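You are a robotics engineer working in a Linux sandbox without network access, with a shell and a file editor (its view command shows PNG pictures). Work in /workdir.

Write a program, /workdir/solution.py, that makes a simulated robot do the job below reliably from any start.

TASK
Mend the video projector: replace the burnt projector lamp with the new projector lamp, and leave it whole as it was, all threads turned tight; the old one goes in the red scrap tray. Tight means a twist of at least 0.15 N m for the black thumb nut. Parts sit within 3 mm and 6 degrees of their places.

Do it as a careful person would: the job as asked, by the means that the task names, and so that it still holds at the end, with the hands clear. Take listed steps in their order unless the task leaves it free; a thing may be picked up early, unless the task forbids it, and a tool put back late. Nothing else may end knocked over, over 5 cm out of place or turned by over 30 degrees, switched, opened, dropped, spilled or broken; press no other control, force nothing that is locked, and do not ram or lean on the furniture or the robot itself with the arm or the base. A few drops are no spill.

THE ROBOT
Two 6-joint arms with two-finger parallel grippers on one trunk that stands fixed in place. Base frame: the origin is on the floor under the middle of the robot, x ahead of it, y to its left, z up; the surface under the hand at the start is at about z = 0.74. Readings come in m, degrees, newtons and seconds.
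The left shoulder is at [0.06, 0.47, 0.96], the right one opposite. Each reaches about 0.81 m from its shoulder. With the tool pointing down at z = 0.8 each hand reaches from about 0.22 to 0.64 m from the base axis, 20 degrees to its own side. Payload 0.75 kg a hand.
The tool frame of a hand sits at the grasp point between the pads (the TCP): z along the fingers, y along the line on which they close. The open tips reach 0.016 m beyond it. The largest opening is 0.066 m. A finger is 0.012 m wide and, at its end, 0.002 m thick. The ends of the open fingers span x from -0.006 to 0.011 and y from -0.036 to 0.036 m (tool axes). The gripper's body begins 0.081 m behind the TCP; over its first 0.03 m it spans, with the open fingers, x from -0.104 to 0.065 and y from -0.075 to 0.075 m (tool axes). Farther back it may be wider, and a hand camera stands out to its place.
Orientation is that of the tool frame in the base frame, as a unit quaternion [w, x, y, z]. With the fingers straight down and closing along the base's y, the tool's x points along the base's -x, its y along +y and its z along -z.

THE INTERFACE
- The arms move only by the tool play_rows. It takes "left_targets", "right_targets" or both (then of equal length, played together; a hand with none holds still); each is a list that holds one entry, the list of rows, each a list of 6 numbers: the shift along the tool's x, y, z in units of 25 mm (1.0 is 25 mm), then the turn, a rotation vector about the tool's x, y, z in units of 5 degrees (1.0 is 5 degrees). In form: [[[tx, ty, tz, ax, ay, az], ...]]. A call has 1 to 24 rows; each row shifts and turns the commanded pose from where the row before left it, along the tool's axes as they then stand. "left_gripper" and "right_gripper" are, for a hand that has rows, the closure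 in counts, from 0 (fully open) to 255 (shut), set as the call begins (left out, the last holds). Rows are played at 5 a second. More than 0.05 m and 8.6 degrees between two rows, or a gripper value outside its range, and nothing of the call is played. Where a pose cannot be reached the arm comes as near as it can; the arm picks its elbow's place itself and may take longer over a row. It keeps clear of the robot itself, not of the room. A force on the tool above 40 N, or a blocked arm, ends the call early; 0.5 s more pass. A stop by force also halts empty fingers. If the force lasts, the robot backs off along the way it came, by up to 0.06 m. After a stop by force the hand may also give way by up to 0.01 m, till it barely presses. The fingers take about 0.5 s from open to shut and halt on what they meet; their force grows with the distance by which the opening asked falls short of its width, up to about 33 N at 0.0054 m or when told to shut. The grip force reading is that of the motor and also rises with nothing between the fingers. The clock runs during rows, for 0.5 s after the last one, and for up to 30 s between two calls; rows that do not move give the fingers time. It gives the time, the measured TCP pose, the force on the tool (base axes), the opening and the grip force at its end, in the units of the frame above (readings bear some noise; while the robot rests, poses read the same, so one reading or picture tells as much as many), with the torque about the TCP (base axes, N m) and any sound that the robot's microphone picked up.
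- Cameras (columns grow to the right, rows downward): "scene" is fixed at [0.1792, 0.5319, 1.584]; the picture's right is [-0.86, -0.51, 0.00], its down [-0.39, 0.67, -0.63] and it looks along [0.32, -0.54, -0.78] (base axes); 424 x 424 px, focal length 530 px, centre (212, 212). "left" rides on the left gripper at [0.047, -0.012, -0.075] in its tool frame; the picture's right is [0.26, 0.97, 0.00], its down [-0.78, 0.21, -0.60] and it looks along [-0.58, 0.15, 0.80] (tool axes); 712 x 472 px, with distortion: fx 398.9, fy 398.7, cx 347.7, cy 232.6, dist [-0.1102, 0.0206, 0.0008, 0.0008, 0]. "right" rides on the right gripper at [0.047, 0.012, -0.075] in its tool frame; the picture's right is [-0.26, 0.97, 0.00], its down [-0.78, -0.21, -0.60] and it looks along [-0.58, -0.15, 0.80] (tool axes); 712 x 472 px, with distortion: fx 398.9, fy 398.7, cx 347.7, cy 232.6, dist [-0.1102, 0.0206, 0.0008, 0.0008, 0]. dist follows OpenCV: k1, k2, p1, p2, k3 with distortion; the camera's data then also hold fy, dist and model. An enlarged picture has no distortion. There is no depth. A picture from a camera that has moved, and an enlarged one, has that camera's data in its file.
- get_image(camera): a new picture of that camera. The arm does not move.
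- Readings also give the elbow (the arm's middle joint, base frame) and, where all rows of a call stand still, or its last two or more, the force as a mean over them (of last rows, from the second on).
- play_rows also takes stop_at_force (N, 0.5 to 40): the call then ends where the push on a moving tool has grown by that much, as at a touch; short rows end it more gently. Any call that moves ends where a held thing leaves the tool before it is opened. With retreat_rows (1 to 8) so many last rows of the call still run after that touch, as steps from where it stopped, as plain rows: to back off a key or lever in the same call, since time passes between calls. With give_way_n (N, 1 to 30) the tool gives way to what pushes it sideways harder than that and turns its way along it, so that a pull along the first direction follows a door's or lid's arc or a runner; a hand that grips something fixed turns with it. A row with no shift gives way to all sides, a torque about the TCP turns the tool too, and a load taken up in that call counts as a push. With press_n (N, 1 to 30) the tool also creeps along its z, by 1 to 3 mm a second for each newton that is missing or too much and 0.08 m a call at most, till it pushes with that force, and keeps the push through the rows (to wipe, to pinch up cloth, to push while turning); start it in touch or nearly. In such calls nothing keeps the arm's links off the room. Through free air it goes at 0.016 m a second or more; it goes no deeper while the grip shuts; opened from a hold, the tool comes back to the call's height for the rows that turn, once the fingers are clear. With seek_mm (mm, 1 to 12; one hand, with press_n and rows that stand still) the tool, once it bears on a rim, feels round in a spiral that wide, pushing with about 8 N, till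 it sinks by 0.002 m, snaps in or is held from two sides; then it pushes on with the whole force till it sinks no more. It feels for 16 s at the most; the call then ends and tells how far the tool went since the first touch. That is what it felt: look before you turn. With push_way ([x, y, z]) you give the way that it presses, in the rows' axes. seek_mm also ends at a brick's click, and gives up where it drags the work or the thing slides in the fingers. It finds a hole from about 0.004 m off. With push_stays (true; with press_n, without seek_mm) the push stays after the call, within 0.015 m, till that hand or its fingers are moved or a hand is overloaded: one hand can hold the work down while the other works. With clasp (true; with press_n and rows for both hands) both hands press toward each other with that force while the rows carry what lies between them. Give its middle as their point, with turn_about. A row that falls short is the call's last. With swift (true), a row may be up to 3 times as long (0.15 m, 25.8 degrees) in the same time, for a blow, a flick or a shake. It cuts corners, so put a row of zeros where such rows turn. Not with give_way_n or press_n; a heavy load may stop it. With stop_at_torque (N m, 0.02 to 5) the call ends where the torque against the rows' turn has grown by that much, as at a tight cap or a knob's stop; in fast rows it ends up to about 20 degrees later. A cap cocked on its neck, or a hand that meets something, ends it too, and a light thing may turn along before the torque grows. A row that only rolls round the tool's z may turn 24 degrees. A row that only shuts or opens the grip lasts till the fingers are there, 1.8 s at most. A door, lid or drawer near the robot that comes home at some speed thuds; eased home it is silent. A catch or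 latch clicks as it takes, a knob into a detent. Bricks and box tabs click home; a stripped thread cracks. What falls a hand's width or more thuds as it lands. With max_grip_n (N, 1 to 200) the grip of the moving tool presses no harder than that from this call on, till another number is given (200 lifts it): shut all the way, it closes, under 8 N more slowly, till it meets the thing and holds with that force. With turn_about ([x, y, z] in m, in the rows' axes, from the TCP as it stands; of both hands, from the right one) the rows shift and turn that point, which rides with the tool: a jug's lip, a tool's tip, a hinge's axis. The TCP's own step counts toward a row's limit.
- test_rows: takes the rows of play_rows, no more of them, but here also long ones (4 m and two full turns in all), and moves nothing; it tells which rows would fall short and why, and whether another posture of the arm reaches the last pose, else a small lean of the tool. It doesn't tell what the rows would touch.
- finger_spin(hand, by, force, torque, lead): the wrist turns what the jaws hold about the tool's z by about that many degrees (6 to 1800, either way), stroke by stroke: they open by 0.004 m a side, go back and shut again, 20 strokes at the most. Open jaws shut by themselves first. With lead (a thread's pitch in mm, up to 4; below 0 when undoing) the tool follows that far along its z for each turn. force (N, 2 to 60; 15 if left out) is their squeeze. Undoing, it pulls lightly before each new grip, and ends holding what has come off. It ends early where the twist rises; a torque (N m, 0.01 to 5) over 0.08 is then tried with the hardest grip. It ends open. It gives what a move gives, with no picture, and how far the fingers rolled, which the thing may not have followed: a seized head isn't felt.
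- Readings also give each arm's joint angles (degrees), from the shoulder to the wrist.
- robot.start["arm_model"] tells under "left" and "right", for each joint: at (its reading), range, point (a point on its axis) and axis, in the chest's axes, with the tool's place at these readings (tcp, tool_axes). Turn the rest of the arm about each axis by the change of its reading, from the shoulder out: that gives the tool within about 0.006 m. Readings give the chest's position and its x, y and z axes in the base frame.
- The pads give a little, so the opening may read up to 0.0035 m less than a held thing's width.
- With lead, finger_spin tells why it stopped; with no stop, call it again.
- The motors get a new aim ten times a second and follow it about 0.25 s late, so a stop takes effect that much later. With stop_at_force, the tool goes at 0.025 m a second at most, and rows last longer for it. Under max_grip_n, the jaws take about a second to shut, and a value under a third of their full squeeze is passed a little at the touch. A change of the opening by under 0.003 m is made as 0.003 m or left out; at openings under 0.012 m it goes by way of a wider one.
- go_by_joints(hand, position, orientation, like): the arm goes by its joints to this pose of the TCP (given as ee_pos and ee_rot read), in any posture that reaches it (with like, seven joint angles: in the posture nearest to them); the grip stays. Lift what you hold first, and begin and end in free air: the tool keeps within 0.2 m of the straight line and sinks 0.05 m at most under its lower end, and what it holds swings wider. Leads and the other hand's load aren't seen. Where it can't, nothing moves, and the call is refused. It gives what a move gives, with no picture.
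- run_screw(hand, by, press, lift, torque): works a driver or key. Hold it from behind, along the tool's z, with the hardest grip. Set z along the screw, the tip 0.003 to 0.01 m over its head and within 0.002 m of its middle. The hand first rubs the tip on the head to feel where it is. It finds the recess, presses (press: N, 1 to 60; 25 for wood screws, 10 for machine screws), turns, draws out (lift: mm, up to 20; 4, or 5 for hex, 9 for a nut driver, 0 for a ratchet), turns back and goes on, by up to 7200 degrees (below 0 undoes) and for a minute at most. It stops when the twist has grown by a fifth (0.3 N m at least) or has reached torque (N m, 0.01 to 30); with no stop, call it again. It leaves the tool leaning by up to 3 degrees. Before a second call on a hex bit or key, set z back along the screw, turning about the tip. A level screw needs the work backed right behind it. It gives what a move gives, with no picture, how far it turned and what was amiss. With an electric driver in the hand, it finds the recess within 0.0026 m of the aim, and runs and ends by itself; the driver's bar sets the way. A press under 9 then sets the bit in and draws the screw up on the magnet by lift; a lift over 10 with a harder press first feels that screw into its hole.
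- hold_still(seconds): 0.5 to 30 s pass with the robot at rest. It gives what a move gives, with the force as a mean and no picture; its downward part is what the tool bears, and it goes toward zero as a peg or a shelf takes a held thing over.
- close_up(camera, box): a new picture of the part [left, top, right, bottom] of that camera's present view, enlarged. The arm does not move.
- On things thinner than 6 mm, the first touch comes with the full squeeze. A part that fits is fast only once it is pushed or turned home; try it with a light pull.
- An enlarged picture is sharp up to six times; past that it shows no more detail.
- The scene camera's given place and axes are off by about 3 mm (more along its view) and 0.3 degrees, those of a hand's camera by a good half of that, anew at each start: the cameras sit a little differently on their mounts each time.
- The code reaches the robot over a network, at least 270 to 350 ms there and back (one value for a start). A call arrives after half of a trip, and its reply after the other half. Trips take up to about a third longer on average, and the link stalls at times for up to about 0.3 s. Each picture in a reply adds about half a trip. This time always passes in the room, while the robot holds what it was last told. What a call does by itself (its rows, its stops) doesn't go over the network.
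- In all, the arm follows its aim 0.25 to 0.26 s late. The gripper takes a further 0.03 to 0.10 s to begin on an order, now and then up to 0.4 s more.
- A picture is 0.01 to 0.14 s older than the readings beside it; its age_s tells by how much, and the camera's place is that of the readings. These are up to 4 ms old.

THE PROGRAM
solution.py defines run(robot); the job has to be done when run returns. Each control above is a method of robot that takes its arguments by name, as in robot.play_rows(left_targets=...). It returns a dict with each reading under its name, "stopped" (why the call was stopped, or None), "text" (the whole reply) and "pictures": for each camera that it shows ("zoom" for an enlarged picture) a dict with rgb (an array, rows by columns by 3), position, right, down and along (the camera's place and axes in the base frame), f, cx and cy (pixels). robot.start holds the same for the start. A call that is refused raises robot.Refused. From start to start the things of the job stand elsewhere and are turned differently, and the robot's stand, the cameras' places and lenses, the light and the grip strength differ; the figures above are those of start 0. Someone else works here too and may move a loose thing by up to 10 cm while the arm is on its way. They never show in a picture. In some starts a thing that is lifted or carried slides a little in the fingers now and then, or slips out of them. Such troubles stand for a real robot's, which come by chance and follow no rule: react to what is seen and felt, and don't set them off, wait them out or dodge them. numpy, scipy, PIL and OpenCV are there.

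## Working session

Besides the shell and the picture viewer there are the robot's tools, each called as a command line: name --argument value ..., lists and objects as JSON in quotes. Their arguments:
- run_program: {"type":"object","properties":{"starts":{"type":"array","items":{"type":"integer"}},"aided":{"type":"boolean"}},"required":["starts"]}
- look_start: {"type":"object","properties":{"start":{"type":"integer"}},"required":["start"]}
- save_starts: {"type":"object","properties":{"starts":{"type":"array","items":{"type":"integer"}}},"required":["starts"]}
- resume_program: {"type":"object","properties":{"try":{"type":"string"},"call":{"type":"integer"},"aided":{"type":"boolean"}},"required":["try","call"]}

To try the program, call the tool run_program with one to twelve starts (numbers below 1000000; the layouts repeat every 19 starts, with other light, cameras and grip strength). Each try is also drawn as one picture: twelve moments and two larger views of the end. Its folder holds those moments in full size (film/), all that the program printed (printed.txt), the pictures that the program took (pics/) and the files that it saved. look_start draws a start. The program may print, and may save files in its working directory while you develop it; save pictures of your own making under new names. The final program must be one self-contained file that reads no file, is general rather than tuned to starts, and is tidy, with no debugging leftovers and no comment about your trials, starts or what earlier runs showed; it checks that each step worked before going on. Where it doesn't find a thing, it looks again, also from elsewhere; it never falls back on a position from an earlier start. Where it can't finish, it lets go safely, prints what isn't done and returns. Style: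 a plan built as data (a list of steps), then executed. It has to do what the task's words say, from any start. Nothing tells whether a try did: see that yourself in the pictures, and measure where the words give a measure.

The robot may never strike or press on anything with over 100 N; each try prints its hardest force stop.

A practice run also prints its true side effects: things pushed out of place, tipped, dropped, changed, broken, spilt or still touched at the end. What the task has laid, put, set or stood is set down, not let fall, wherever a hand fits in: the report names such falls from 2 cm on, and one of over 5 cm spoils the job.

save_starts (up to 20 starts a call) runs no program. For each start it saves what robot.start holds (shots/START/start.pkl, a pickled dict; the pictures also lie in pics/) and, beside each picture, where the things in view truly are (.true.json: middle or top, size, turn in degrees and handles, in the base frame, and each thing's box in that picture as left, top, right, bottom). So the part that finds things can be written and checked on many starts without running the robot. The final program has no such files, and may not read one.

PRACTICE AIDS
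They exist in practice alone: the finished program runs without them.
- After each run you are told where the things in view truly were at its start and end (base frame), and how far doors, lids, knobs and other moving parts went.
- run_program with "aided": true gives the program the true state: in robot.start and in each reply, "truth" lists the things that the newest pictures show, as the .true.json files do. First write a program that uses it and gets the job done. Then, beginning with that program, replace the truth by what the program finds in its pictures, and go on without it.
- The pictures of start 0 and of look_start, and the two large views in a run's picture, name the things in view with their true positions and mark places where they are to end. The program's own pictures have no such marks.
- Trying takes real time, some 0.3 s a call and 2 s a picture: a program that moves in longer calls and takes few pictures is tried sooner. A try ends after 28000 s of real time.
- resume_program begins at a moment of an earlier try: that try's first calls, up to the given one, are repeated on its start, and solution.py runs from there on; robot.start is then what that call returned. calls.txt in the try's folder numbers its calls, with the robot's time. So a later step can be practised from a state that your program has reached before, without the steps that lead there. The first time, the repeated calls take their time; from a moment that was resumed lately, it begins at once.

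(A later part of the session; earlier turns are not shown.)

```bash
cd /workdir && awk '/===== 3 /,/===== 4/' runs/026_start318/log.txt | grep -v settle | cut -c1-150 | head -48
```

```text
 318.0 ===== 3 undo ['left nut']
 318.0   grip left nut ('left', 9, 0)
 330.3 v020 sight l cover 0.91/210 0.91/210 OK err [ 3.1 -1.7  0.9][ 0.3 -0.5 -2.2] moved [-0.0 -0.0] 0.0
 336.4 v021 sight l cover 0.96/183 0.96/184 OK err [ 3.5 -2.4  1.2][ 0.5 -0.7 -2.7] moved [ 0.0 -0.0] 0.0
 336.4 v021 stands left nut 0.90/70 [-0.0 -0.0 -0.7][0.0 0.0 0.0]
 346.1   sink 4 [-0.3  0.2 -0.5][0.5 0.1 0.0] F [1.4, -0.8, 2.1]
 352.5   stroke 0.91 rise 0.2 [ 0.7  0.2 -0.2] w 0.0223 M -0.12
 360.1 v022 sight l cover 0.96/182 0.96/182 OK err [ 2.9 -2.4  1.0][ 0.5 -0.6 -2.3] moved [0.0 0.0] 0.0
 360.1 v022 stands left nut 0.88/69 [-0.2  0.0 -0.2][-0.0  0.0 -0.0]
 370.2   sink 4 [-0.3  0.6 -1.4][0.4 0.2 0.2] F [-1.7, 3.0, 0.7]
 376.1   stroke 0.91 rise 0.9 [ 0.5  0.3 -0.6] w 0.0223 M -0.09
 384.0 v023 sight l cover 0.92/181 0.92/182 OK err [ 2.5 -1.2  1.2][ 0.5 -0.5 -2.9] moved [ 0.0 -0.0] -0.0
 384.0 v023 stands left nut 0.77/60 [ 0.4  0.6 -0.9][-0.0  0.0  0.0]
 392.6   sink 4 [-0.4 -0.4 -0.4][-0.7  0.2  0.1] F [2.3, -1.9, 2.4]
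 398.4   stroke 0.91 rise 0.9 [0.4 0.3 0.0] w 0.0223 M -0.09
 406.2 v024 sight l cover 0.91/188 0.91/188 OK err [ 2.5 -0.8  0.3][ 0.5 -0.4 -2.6] moved [0.0 0.0] -0.0
 406.2 v024 stands left nut 0.81/63 [0.5 0.6 0.3][-0.0  0.0  0.0]
 412.9   sink 3 [-0.7  0.3 -0.8][ 0.1  0.5 -0.0] F [1.5, -1.5, 1.7]
 418.9   stroke 0.91 rise 2.1 [0.2 0.2 0.1] w 0.0223 M -0.14
 426.4 v025 sight l cover 0.94/189 0.94/189 OK err [ 2.7 -1.0  0.9][ 0.5 -0.5 -3.1] moved [0.0 0.0] 0.0
 426.4 v025 stands left nut 0.85/66 [ 0.6  0.6 -0.2][-0.0  0.0  0.0]
 434.9   sink 4 [ 0.0  0.4 -0.5][0.0 0.2 0.3] F [-0.8, 2.6, 2.1]
 440.8   stroke 0.91 rise 2.8 [-0.0 -0.2 -0.9] w 0.0223 M -0.11
 448.4 v026 sight l cover 0.91/192 0.92/194 OK err [ 3.2 -1.0  1.0][ 0.5 -0.6 -3.1] moved [0.0 0.0] 0.0
 448.4 v026 stands left nut 0.85/66 [ 0.6  0.6 -0.0][-0.0  0.0  0.0]
 455.0   sink 3 [-1.4  0.9 -1.8][ 0.7  0.3 -0.2] F [-0.6, 1.1, -0.1]
 461.4   stroke 0.91 rise 3.7 [ 0.8  0.4 -0.2] w 0.0221 M -0.13
 468.9 v027 sight l cover 0.91/193 0.91/192 OK err [ 3.0 -1.2  1.1][ 0.5 -0.5 -2.9] moved [0.0 0.0] 0.0
 468.9 v027 stands left nut 0.85/66 [ 0.6  0.6 -0.0][-0.0  0.0 -0.0]
 475.3   sink 3 [-1.9  2.1 -2.3][0.6 0.4 0.2] F [-6.0, 7.2, 0.5]
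 481.5   stroke 0.91 rise 4.6 [2.2 0.7 1.3] w 0.0226 M -0.04
 489.8 v028 sight l cover 0.91/181 0.91/181 OK err [ 3.0 -1.1  1.1][ 0.5 -0.5 -2.6] moved [ 0.0 -0.0] 0.0
 489.8 v028 stands left nut 0.81/63 [ 0.6  0.7 -0.5][-0.0  0.0 -0.0]
 498.3   sink 3 [-1.0 -0.2 -0.5][ 0.1  0.3 -0.1] F [1.3, -1.4, 1.4]
 504.3   stroke 0.91 rise 5.0 [0.5 0.7 2.0] w 0.0221 M -0.02
 512.2 v029 sight l cover 0.95/183 0.95/183 OK err [ 2.9 -1.2  1.1][ 0.5 -0.5 -2.9] moved [0.0 0.0] -0.0
 512.2 v029 stands left nut 0.85/66 [ 0.5  1.0 -0.6][-0.0  0.0 -0.0]
 523.6   sink 4 [ 0.6 -0.1  0.5][-0.2 -0.3  0.2] F [0.9, -0.8, 1.9]
 529.7   stroke 0.91 rise 5.3 [ 0.1 -1.7  0.7] w 0.0221 M -0.06
 537.3 v030 sight l cover 0.90/190 0.90/190 OK err [ 2.4 -1.1  1.0][ 0.5 -0.4 -2.9] moved [0.0 0.0] -0.0
 537.3 v030 stands left nut 0.87/68 [ 0.5  0.6 -0.9][-0.0  0.0  0.0]
 544.4   sink 3 [-0.3  0.2  0.8][-0.1 -0.1  0.1] F [-0.5, 1.6, 1.3]
 550.5   stroke 0.91 rise 5.2 [-0.4 -0.6  1.6] w 0.0223 M -0.01
 558.2 v031 sight l cover 0.91/196 0.91/196 OK err [ 2.9 -1.0  1.1][ 0.5 -0.5 -2.7] moved [0.0 0.0] -0.0
 558.2 v031 stands left nut 0.85/66 [ 0.9  0.7 -0.8][-0.0  0.0  0.0]
 564.6   sink 3 [-0.5  0.1 -0.8][ 0.4  0.3 -0.0] F [1.0, -2.6, 1.7]
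 570.9   stroke 0.91 rise 5.3 [-0.4  0.5  1.3] w 0.0233 M -0.02
 578.7 v032 sight l cover 0.92/196 0.93/199 OK err [ 2.7 -0.8  1.2][ 0.4 -0.5 -2.6] moved [ 0.0 -0.0] 0.0
```

```bash
cd /workdir; ls; wc -l src/*.py; cat build.py
```

```text
arm0.py
build.py
bundle.py
cal.py
ckblob.py
dv.py
dv2.py
dv3.py
dv4.py
e1.py
e2.py
e3.py
e4.py
fake.py
fake2.py
fb.py
kin0.py
lib0.py
mont.py
pics
runs
shots
sk3.py
solution.py
src
start0
stats.py
sub.py
t1.py
t2.py
tmp
vis0.py
   81 src/a_math.py
  124 src/b_shapes.py
  168 src/c_vision.py
  263 src/d_arm.py
   92 src/e_things.py
  533 src/f_job.py
   10 src/g_run.py
   89 src/z_dev.py
 1360 total
import sys,base64,pickle,os
# build.py [last] [run_dir first]   |  build.py final
parts=''.join(open(f'src/{f}.py').read() for f in ('a_math','b_shapes','c_vision','d_arm','e_things','f_job'))
a=sys.argv[1:]
if a and a[0]=='final': open('solution.py','w').write(parts+open('src/g_run.py').read()); sys.exit()
last=int(a[0]) if a else 99; blob=None; first=0
if len(a)>1:
    first=int(a[2]); raw=open(f'{a[1]}/ck{first}.pkl','rb').read(); blob=base64.b64encode(raw).decode(); t=pickle.loads(raw)['t']
    print('call',[l.split()[0] for l in open(a[1]+'/calls.txt') if l[0].isdigit() and abs(float(l.split()[1])-t)<0.051])
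extra=open('src/y_try.py').read() if os.path.exists('src/y_try.py') else ''
open('solution.py','w').write(parts+open('src/z_dev.py').read()+extra+f'\nBLOB={blob!r}\nFIRST,LAST={first},{last}\n')
```

```bash
cd /workdir; cat src/f_job.py
```

```text
# ---------------------------------------------------------------- the job

class Job:
    def __init__(self, robot):
        self.robot, self.state = robot, dict(robot.start)
        self.arms = [Arm(self, "right"), Arm(self, "left")]
        self.things = make_things()
        self.projector, self.cover, self.tray = (self.things[name] for name in ("projector", "cover", "tray"))
        self.board, self.picture, self.blocked = None, None, []

    def call(self, name, **arguments):
        reply = getattr(self.robot, name)(**arguments)
        self.state.update(reply)
        return reply

    # ------------------------------------------------------------ seeing

    def shoot(self, camera):
        self.picture = self.call("get_image", camera=camera)["pictures"][camera]
        for arm in self.arms:
            if arm.side == camera and not arm.calibrated and arm.get("grip_width") > WIDEST - 3 * MM:
                arm.calibrate(self.picture)

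    def view(self, arm, thing):
        """The last picture, with all that may hide a thing in it."""
        view = View(self.picture, arm.at() @ arm.mount)
        view.solids = [(arm.at(), finger) for finger in fingers(arm.get("grip_width"))]
        for other in self.things.values():
            if other is not thing and other.local is not None:
                view.solids += [(other.at(), solid) for solid in other.shape.solids]
        return view

    def sight(self, arm, thing, roam=0.0):
        """Find a standing thing in the last picture. Its height and level tell the hand's error, the rest its place;
        the projector's place is the mark that both hands go by."""
        if thing.astray:
            return self.sight_stray(arm, thing, roam)
        hand, expected, view = arm.at(), thing.at(), self.view(arm, thing)
        pivot = pose(hand[:3, 3])
        way = 0.45 if arm.sighted is None else min(0.45, np.linalg.norm(gap(arm.sighted, hand) * LEVER ** 2))
        aside, height = 3 + 40 * way, 0.6 + 1.5 * way if arm.aligned else 5
        tilt = 0.02 if thing.round else 0.3 + way if arm.aligned else 5
        near = view.find(thing.shape, expected, pivot, (aside, aside, height, tilt, tilt, 1 + 20 * way), 16, 0)
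        far = view.find(thing.shape, expected, pivot, (50, 50, 5, tilt, tilt, 30), 80, 180 if roam else 9, roam,
                        lambda T: thing.grip is None or thing.base is not None or self.hang(thing, T) < 10)
        sure = 2.4 if len(thing.shape.red) else 3
        seen, share, count = best = far if merit(far) > max(sure, 1.15 * merit(near)) else near
        fix = pivot @ twist(np.r_[0, 0, 0, np.cross(seen[:3, 2], Z)]) @ inverse(pivot)
        too_low = expected[2, 3] - (fix @ seen)[2, 3]
        if share < 0.6 or count < 12 or abs(too_low) > 12 * MM or roam and merit(best) < sure:
            return False
        fix = up(too_low) @ fix
        if self.projector in (thing, thing.base) and np.linalg.norm(gap(expected, fix @ seen) * LEVER ** 1.5) < 35 * MM:
            fix, arm.aligned = expected @ inverse(seen), True
        arm.believe(fix @ hand)
        arm.sighted = None if roam else arm.at()
        seen = pose((fix @ seen)[:3, 3]) @ turn("z", yaw_of(fix @ seen))
        if thing.base is None:
            thing.local = seen
        else:
            thing.base.local = seen @ inverse(thing.local)
        return True

    def sight_stray(self, arm, thing, roam):
        """Find in the last picture a thing that may lie at any height and slant."""
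        last, view, spread = thing.at(), self.view(arm, thing), (50, 50, 15, 15, 15, 30)
        fits = [view.find(thing.shape, last, None, spread, 24, 0),
                view.find(thing.shape.marks, self.projector.at() @ thing.perch, None, (5, 5, 3, 2, 2, 5), 24, 0)]
        for height in np.arange(BOARD, CASE_TOP + 50 * MM, 19.5 * MM):
            T = pose((*last[:2, 3], height)) @ turn("z", yaw_of(last))
            fits.append(view.find(thing.shape, T, None, spread, 80, 180, roam or 0.01, lambda T: self.hang(thing, T) < 10))
        scores = [(fit[1] > 0.7) * merit(fit) - 0.005 * self.hang(thing, fit[0]) ** 2 for fit in fits]
        if max(scores) < (3.8 if thing is self.cover else 2.7):
            return False
        seen = fits[np.argmax(scores)][0]
        thing.local = pose(apply(seen, thing.shape.middle) - thing.shape.middle) if thing.round else seen
        return True

    def sight_load(self, arm, first=False):
        """Find in the last picture how the held thing sits in the fingers, or later whether it has slid or tipped."""
        thing, T, view = arm.load, arm.load.at(), self.view(arm, arm.load)
        shape, pivot = thing.shape if first else thing.shape.marks, arm.at() @ up(10 * MM)
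        stayed = view.fit(shape, T, T, pivot, (0.01,) * 6)
        slid = view.find(shape, T, pivot, (4, 0.3, 4, 0.7, 0.3 if thing.round else 3, 1), 44, 0)
        tipped = [view.fit(shape, pivot @ turn("y", tip) @ inverse(pivot) @ T, T, pivot, (1, 0.3, 1, 0.7, 10, 1))
                  for tip in (-12, -6, 0, 6, 12) if thing.round and not first]
        seen, share, count = best = max([slid] + tipped, key=merit)
        if share > 0.6 and count > 15 and (first or merit(best) > 1.15 * merit(stayed)):
            thing.put(arm, seen)

    def offset(self, arm, thing):
        """How a thing in the projector stands off its place in the last picture; None if it isn't there."""
        T, spread = thing.at(), (0.5, 0.5, 4, 0.1, 0.1, 1) if thing.round else (2, 2, 3, 1, 1, 3)
        seen, share, count = self.view(arm, thing).find(thing.shape.marks, T, T, spread, 24, 0)
        return untwist(inverse(T) @ seen) if share > 0.6 and count > 15 else None

    def landmark(self, thing):
        """What to look at for a thing's place."""
        if self.projector not in (thing, thing.base):
            return thing
        return self.cover if self.cover.base is self.projector else self.projector

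    def look(self, arm, thing):
        """Take a picture of a thing; gives how far it is from where the hand took it to be, or None if it isn't seen."""
        before = apply(inverse(arm.at()), thing.at()[:3, 3])
        self.shoot(arm.side)
        if not self.sight(arm, self.landmark(thing)):
            return None
        return np.linalg.norm(apply(arm.at(), before) - thing.at()[:3, 3])

    def lookout(self, arm, thing, back=0.08, swing=0):
        """A pose high up, short of a thing and to one side, from which a hand sees the thing and all round it."""
        outward = pose(arm.points[0] * [1, 1, 0]) @ arm.outward(thing.at()) @ turn("z", swing)
        return outward @ pose((np.clip(arm.distance(thing.at()) - back, 0.24, 0.48), 0, 1.0)) @ DOWN

    def search(self, arm, thing):
        """Look for a thing from several places; a loose one that isn't found may have fallen."""
        for back, swing in ((0.08, 0), (0.1, 18), (0.1, -18), (0.18, 0), (0.0, 0)):
            self.travel(arm, self.lookout(arm, thing, back, swing))
            self.shoot(arm.side)
            if self.sight(arm, thing, roam=0.13):
                return
        if thing.base is None and thing.grip is not None:
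            thing.mislay()
        raise Trouble(f"the {thing.name} is not to be seen")

    def hang(self, thing, T):
        """How many mm a thing at some pose would hang in the air; endless where it would be inside something."""
        if self.over_seat(thing, T):
            return 0
        if T[2, 3] < BOARD - 22 * MM or self.crowding(thing, [T[:3, 3] + Z * 8 * MM]) > 0:
            return np.inf
        sole = thing.sole(T)
        return max(min((sole[:, 2].min() - BOARD) / MM, -self.crowding(thing, sole)), 0)

    def over_seat(self, thing, T):
        x, y, z = gap(self.projector.at() @ thing.seat, T)[:3]
        return np.hypot(x, y) < 20 * MM and z > -10 * MM

    # ------------------------------------------------------------ planning

    def facing(self, arm, thing, T):
        """A round thing's pose turned away from the shoulder; any other as it is."""
        return pose(T[:3, 3]) @ arm.outward(T) if thing.round else T

    def crowding(self, thing, points):
        """How far some points go into the other things that stand about, in mm; negative where they keep clear."""
        return max(other.depth(points) for other in self.things.values()
                   if other is not thing and other.local is not None and other.base not in self.arms)

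    def cramped(self, arm, thing, grip, place):
        """By how many mm the hand lacks room at a thing outside its seat; negative where there is some to spare."""
        if self.over_seat(thing, place):
            return -SPARE
        return self.crowding(thing, apply(self.facing(arm, thing, place) @ grip, underside(passing(thing.span(grip))))) + 7

    def reaches(self, arm, thing, grip, place, ease=0):
        """Whether an arm can hold a thing at a place and above it."""
        T = self.facing(arm, thing, place) @ grip
        stages = ((max(HOVER, thing.entry + 10 * MM), 2), (max(CLEAR_HEIGHT - place[2, 3], 0), 20), (0, 0.1))
        return all(arm.strain(up(lift) @ T) <= slack + ease for lift, slack in stages)

    def carries_to(self, arm, place):
        return self.reaches(arm, arm.load, inverse(arm.load.local), place, 12)

    def choose_grip(self, thing, places, most=MOST_LEAN, squeeze=0):
        """The hand and the grip, leaning as little as may be, that serve at all the places; None if there is none."""
        options = []
        for arm, flip, lean in product(self.arms, range(0, 360, 45 if thing.round else 90), range(-most, most + 1, 3)):
            distance = max(arm.distance(place) for place in places)
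            grip = up(abs(lean) * 0.08 * MM) @ thing.grip @ turn("z", flip) @ up(10 * MM) @ turn("y", lean) @ up(-10 * MM)
            if distance < 0.72 and thing.span(grip) < WIDEST - 20 * MM:
                lack = max(self.cramped(arm, thing, grip, place) for place in places)
                roll = max(abs(arm.roll_for(self.facing(arm, thing, place) @ grip)) for place in places)
                if lack <= squeeze and roll < WRIST_LIMIT:
                    risk = 1.5 * max(lack + SPARE, 0) + 4 * max(lack, 0) + 18 * (flip % 180 > 0)
                    options.append((abs(lean) + roll / 25 + 20 * distance + risk, arm, grip))
        for _, arm, grip in sorted(options, key=lambda option: option[0]):
            if all(self.reaches(arm, thing, grip, place) for place in places):
                return arm, grip
        return None

    def any_grip(self, thing):
        return self.choose_grip(thing, [thing.at()], squeeze=15)

    def free_spot(self, arm, usable=lambda T: True):
        """The usable place on the board for a hand's load that is clear of all things and nearest to its liking."""
        thing = arm.load
        x0, x1, y0, y1, _ = thing.boxes[0]
        spots = [(x, y) for x in range(-180, -59, 15) for y in range(-180, 301, 15)
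                 if x + x0 > -215 and y + y0 > -260 and y + y1 < 360]

        def dislike(spot):
            across = spot[1] + y1 - 70 if arm.side == "right" else -40 - spot[1] - y0
            return np.abs(np.subtract(spot, thing.spots[arm.side])) @ (3, 1) + 4 * max(across, 0)

        for spot in sorted(spots, key=dislike):
            T = self.board @ at_mm(*spot)
            if (self.crowding(thing, thing.sole(T)) < -14 and self.cramped(arm, thing, inverse(thing.local), T) <= 0
                    and all(np.linalg.norm(gap(T, other)[:2]) > 0.05 for other in self.blocked)
                    and self.carries_to(arm, T) and usable(T)):
                return T
        raise Trouble(f"there is no room to lay the {thing.name} down")

    # ------------------------------------------------------------ moving

    def travel(self, arm, T):
        """Go to T over the top of all things, with the other arm out of the way."""
        for other in self.arms:
            if other is not arm and np.linalg.norm(other.goal()[:3, 3] - other.home[:3, 3]) > 0.04:
                self.go_over(other, other.home)
        self.go_over(arm, T)

    def go_over(self, arm, T):
        if np.linalg.norm(gap(arm.goal(), T)[[0, 1, 5]] * LEVER[[0, 1, 5]] ** 2) > 0.025:
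            clear = max([CLEAR_HEIGHT] + [thing.top() + 20 * MM for thing in self.things.values() if thing.astray])
            safe = clear + (arm.at()[2, 3] - arm.load.at()[2, 3] if arm.load else FINGERTIP)
            arm.lift_to(safe - 3 * MM)
            if T[2, 3] < safe:
                arm.move(up(safe - T[2, 3]) @ T)
        arm.move(T, 0.025)
        self.check_load(arm)

    def gone(self, arm):
        return arm.load and arm.get("grip_width") < arm.load.width - 5 * MM

    def check_load(self, arm):
        if self.gone(arm):
            raise Trouble(f"the {arm.load.name} has left the fingers")

    def hover(self, arm, landmark, target):
        """Go to a pose, given as a function, that depends on a landmark, and look until the two agree."""
        for _ in range(5):
            self.travel(arm, target())
            self.shoot(arm.side)
            if not self.sight(arm, landmark):
                self.search(arm, landmark)
            elif np.linalg.norm(gap(arm.goal(), target()) * LEVER) < 12 * MM:
                return
        raise Trouble(f"the {landmark.name} can't be made out from above")

    def approach(self, thing, choose):
        """Bring an open hand over a thing, wherever it has got to; gives the hand and its grip."""
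        for _ in range(6):
            choice = choose()
            if choice is None:
                self.search(min(self.arms, key=lambda arm: arm.distance(thing.at())), self.landmark(thing))
                choice = choose()
            if choice is None:
                raise Trouble(f"the {thing.name} is out of reach")
            arm, grip = choice
            thing.width = thing.span(grip)
            self.travel(arm, up(HOVER) @ self.facing(arm, thing, thing.at()) @ grip)
            change = self.look(arm, thing)
            if change is None:
                self.search(arm, self.landmark(thing))
            elif change < 10 * MM:
                return arm, grip
        raise Trouble(f"the {thing.name} can't be made out from above")

    def look_again(self, arm, thing):
        """Make sure, from just above it, that a thing has stayed where it was."""
        change = self.look(arm, thing)
        if change is None or change > 8 * MM:
            raise Trouble(f"the {thing.name} isn't where it was")

    def straddle(self, arm, thing, T):
        """Lower the fingers on either side of a thing."""
        arm.settle(up(LOW) @ T, 3 * MM, Z * 10 * MM)
        if arm.sink(T, Z * 10 * MM) > 3.5 * MM:
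            raise Trouble(f"the fingers don't get down at the {thing.name}")

    def rise(self, arm):
        arm.lift_to(arm.at()[2, 3] + HOVER - 3 * MM)
        arm.fingers(0, 2)

    def pick(self, thing, choose):
        arm, grip = self.approach(thing, choose)
        arm.move(up(LOW + 3 * MM) @ self.facing(arm, thing, thing.at()) @ grip, 0.008, thing.closure)
        self.look_again(arm, thing)
        T = self.facing(arm, thing, thing.at())
        self.straddle(arm, thing, T @ grip)
        arm.fingers(255, 6, max_grip_n=HARDEST)
        if not -5 * MM < arm.get("grip_width") - thing.width < 3 * MM:
            thing.mislay()
            raise Trouble(f"the fingers have missed the {thing.name}")
        lift = 10 * MM + thing.entry * self.over_seat(thing, T)
        off = untwist(inverse(arm.at()) @ T @ grip) * [1, 0, 1, 0, 1, 0]
        arm.load = thing
        thing.put(arm, arm.at() @ twist(off) @ inverse(grip))
        arm.lift_to(arm.at()[2, 3] + lift)
        self.check_load(arm)
        self.shoot(arm.side)
        self.sight_load(arm, first=True)

    def holding(self, arm, T):
        """The hand's pose that brings its load to T."""
        return self.facing(arm, arm.load, T) @ inverse(arm.load.local)

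    def let_go(self, arm, base, T):
        """Open the hand, lift it and look at what it has left."""
        thing, arm.load = arm.load, None
        arm.fingers(thing.closure)
        thing.put(base, T)
        self.rise(arm)
        if self.look(arm, thing) is None:
            self.search(arm, self.landmark(thing))

    def set_down(self, arm, T, rim=0.0):
        """Set the load down on a level surface, over a rim of some height."""
        thing = arm.load
        self.travel(arm, up(rim + 25 * MM) @ self.holding(arm, T))
        self.shoot(arm.side)
        self.sight_load(arm)
        arm.settle(up(rim + 20 * MM) @ self.holding(arm, T), 4 * MM)
        height = arm.sink(self.holding(arm, T), beyond=10 * MM)
        self.check_load(arm)
        if height > 9 * MM:
            self.blocked.append(T)
            raise Trouble(f"something is under the {thing.name}")
        self.let_go(arm, None, T)

    def insert(self, arm):
        """Lower the load into its place in the projector, trying again round about where it catches.
        What won't go in is laid aside, to be gripped anew."""
        thing, landmark = arm.load, self.landmark(self.projector)
        poise = max(thing.entry + 9 * MM, 40 * MM - thing.perch[2, 3])

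        def target(height):
            return up(height) @ self.holding(arm, self.projector.at() @ thing.perch)

        self.hover(arm, landmark, lambda: target(CLEAR_HEIGHT - CASE_TOP - thing.perch[2, 3]))
        self.sight_load(arm)
        for attempt in range(9):
            arm.settle(target(poise), 2.5 * MM)
            self.check_load(arm)
            self.shoot(arm.side)
            self.sight_load(arm)
            self.sight(arm, landmark)
            shift = pose(turn("z", 137.5 * attempt)[:3, 0] * 0.7 * MM * np.sqrt(max(attempt - 1, 0)))
            point = apply(thing.local, Z * (STUD_TOP * MM - thing.entry) * (thing is self.cover))
            arm.settle(shift @ target(thing.entry + 7 * MM), 0.7 * MM, point)
            height = arm.sink(shift @ target(0), point, thing.entry, 4 * MM)
            self.check_load(arm)
            if height < (1.5 if thing.round else 4) * MM:
                return self.let_go(arm, self.projector, self.projector.at() @ thing.perch)
            arm.lift_to(target(poise - 4 * MM)[2, 3])
        self.lay_aside(thing)
        raise Trouble(f"the {thing.name} doesn't go into its place")

    def bring(self, thing, goal):
        """Take a thing in a grip that serves at its goal too, by way of the board if one hand can't well do both."""
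        best = self.choose_grip(thing, [goal])
        most = max(12, round(tilt_of(best[1])) + 3) if best else MOST_LEAN
        for _ in range(3):
            if thing.base not in self.arms:
                self.pick(thing, lambda: self.choose_grip(thing, [thing.at(), goal], most) or self.any_grip(thing))
            arm = thing.base
            if self.carries_to(arm, goal):
                return arm
            self.set_down(arm, self.free_spot(arm, lambda T: self.choose_grip(thing, [T, goal], most)))
        raise Trouble(f"no hand gets the {thing.name} to its place")

    # ------------------------------------------------------------ threads

    def take_nut(self, arm, nut, grip, wound, force):
        """Grip a nut on its stud, with the wrist wound up to an angle; gives the nut's rise."""
        def target():
            T = self.facing(arm, nut, nut.at()) @ grip
            return T @ turn("z", np.degrees(untwist(inverse(T) @ arm.goal())[5]))

        arm.move(up(LOW + 2 * MM) @ target(), 0.008, nut.closure)
        arm.lift_to(target()[2, 3] + LOW / 2)
        arm.roll(wound)
        self.look_again(arm, nut)
        off = self.offset(arm, nut)
        if off is not None:
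            nut.local = up(off[2]) @ nut.local
        elif nut.local[2, 3] > nut.perch[2, 3] - 0.5 * MM:
            nut.mislay()
            raise Trouble(f"the {nut.name} has come off its stud")
        self.straddle(arm, nut, target())
        arm.fingers(255, 3, max_grip_n=force)
        return nut.local[2, 3] - nut.seat[2, 3]

    def stroke(self, arm, nut, end):
        """Turn a gripped nut to an angle of the wrist; gives the rise that this makes, none if the fingers slip off."""
        start = arm.wrist()
        arm.roll(end)
        more = (start - arm.wrist()) / 360 * PITCH * (arm.get("grip_width") > nut.width - 4.5 * MM)
        nut.local = up(np.clip(nut.local[2, 3] - nut.seat[2, 3] + more, 0, THREAD)) @ nut.seat
        return more

    # ------------------------------------------------------------ steps

    def survey(self):
        """The scene camera, before and after the arms are parked, tells where to look for the projector.
        Each hand's camera then has to find it, and beside it the new lamp or the tray."""
        right, left = self.arms
        for arm in self.arms:
            arm.move(arm.home, closure=0)
        self.shoot("scene")
        ahead = pose((0.45, 0, CASE_TOP))
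        whole = Shape([PROJECTOR.edges, COVER.edges], solids=COVER.solids)
        views = [View(picture, camera_of(picture)) for picture in (self.robot.start["pictures"]["scene"], self.picture)]
        T, share, _ = max((view.find(whole, ahead, ahead, (100, 100, 1, 0.3, 0.3, 30), 40, 36, 0.2) for view in views), key=merit)
        self.projector.put(None, pose((*T[:2, 3], CASE_TOP)) @ turn("z", yaw_of(T)) if share > 0.5 else ahead)
        for name in ("old lamp", "bar", "cover", "right nut", "left nut"):
            self.things[name].base, self.things[name].local = self.projector, self.things[name].seat
        for arm, thing, side in ((left, self.things["new lamp"], 280), (right, self.tray, -190)):
            self.search(arm, self.cover)
            self.board = up(BOARD - CASE_TOP) @ self.projector.at()
            thing.put(None, self.board @ at_mm(30, side))
            self.search(arm, thing)

    def undo(self, nut):
        """Unscrew a nut, watching it rise, till it rests loose on its stud."""
        if nut.base is not self.projector:
            return
        arm, grip = self.approach(nut, lambda: self.any_grip(nut))
        undone = nut.local[2, 3] - nut.seat[2, 3]
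        for _ in range(14):
            rise = self.take_nut(arm, nut, grip, WRIST_LIMIT, HARDEST)
            if rise < THREAD - 1.5 * MM:
                undone = min(undone, rise + 0.7 * MM)
            undone += self.stroke(arm, nut, -WRIST_LIMIT)
            arm.fingers(nut.closure, 2)
            if undone > THREAD + 0.9 * MM:
                return self.rise(arm)
        raise Trouble(f"the {nut.name} doesn't come loose")

    def lay_aside(self, thing):
        if thing.base not in self.arms:
            self.pick(thing, lambda: self.any_grip(thing))
        self.set_down(thing.base, self.free_spot(thing.base))

    def scrap(self, thing):
        def goal():
            square = (yaw_of(self.tray.at()) - yaw_of(self.board) + 45) % 90 - 45
            return pose(self.tray.at()[:3, 3] + Z * 4 * MM, (self.board @ turn("z", square))[:3, :3])

        arm = self.bring(thing, goal())
        self.hover(arm, self.tray, lambda: up(CLEAR_HEIGHT - BOARD) @ self.holding(arm, goal()))
        self.set_down(arm, goal(), rim=24 * MM)
        if not self.sight(arm, self.tray):
            self.search(arm, self.tray)
        if np.abs(apply(inverse(self.tray.at()), thing.at()[:3, 3])[:2]).max() > 30 * MM:
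            raise Trouble(f"the {thing.name} isn't in the tray")

    def fit(self, thing):
        arm = self.bring(thing, self.projector.at() @ thing.perch)
        self.insert(arm)
        if thing is self.cover:
            self.sight(arm, self.projector)
        off = self.offset(arm, thing)
        if off is None or np.abs(off[:3]).max() > 3 * MM:
            thing.mislay()
            raise Trouble(f"the {thing.name} doesn't sit right")

    def tighten(self, nut):
        """Screw a nut down, at last by short strokes, till it has twice withstood well over the tight twist.
        The grip is light, so that it slips before the thread comes to harm, unless that proves too weak."""
        if nut.base is not self.projector:
            self.fit(nut)
        arm, grip = self.approach(nut, lambda: self.any_grip(nut))
        twists, withstood = [], []
        for force in [SLIPPING] * 10 + [HARDEST] * 6:
            down = self.take_nut(arm, nut, grip, -WRIST_LIMIT, force) < 1.6 * MM
            for end in np.linspace(-WRIST_LIMIT, WRIST_LIMIT, 19 if down else 2)[1:]:
                if len(withstood) == 2 or not self.stroke(arm, nut, end):
                    break
                twists.append(arm.twist())
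                beyond_friction = twists[-1] - min(np.median(twists), 0.8 * TIGHT)
                if down and beyond_friction > 1.2 * TIGHT:
                    withstood.append(beyond_friction)
            arm.fingers(nut.closure, 2)
            if len(withstood) == 2:
                print(f"The {nut.name} is tight, with a twist of {max(withstood):.2f} N m.")
                return self.rise(arm)
        raise Trouble(f"the {nut.name} doesn't get tight")

    def withdraw(self):
        for arm in self.arms:
            self.go_over(arm, arm.home)

    # ------------------------------------------------------------ mishaps

    def back_off(self):
        """Note what has left the fingers, and free the empty hands."""
        for arm in self.arms:
            if self.gone(arm):
                arm.load.mislay()
                arm.load = None
            if not arm.load and arm.get("grip_width") < WIDEST - 3 * MM:
                arm.fingers(closure(passing(arm.get("grip_width"))))
                self.rise(arm)

    def attempt(self, action, *arguments, tries=6):
        """Do something, and again after a mishap; tells whether it got done."""
        for count in range(tries):
            try:
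                if count:
                    self.back_off()
                action(*arguments)
                return True
            except (Trouble, self.robot.Refused) as trouble:
                print(f"Trouble: {trouble}.")
        return False

    def give_up(self):
        self.attempt(self.back_off, tries=1)
        for arm in self.arms:
            if arm.load:
                self.attempt(self.lay_aside, arm.load, tries=2)
        self.attempt(self.withdraw, tries=2)


PLAN = [
    ("survey",),
    ("undo", "right nut"), ("lay_aside", "right nut"),
    ("undo", "left nut"), ("lay_aside", "left nut"),
    ("lay_aside", "cover"),
    ("lay_aside", "bar"),
    ("scrap", "old lamp"),
    ("fit", "new lamp"),
    ("fit", "bar"),
    ("fit", "cover"),
    ("fit", "right nut"), ("tighten", "right nut"),
    ("fit", "left nut"), ("tighten", "left nut"),
    ("withdraw",),
]
```

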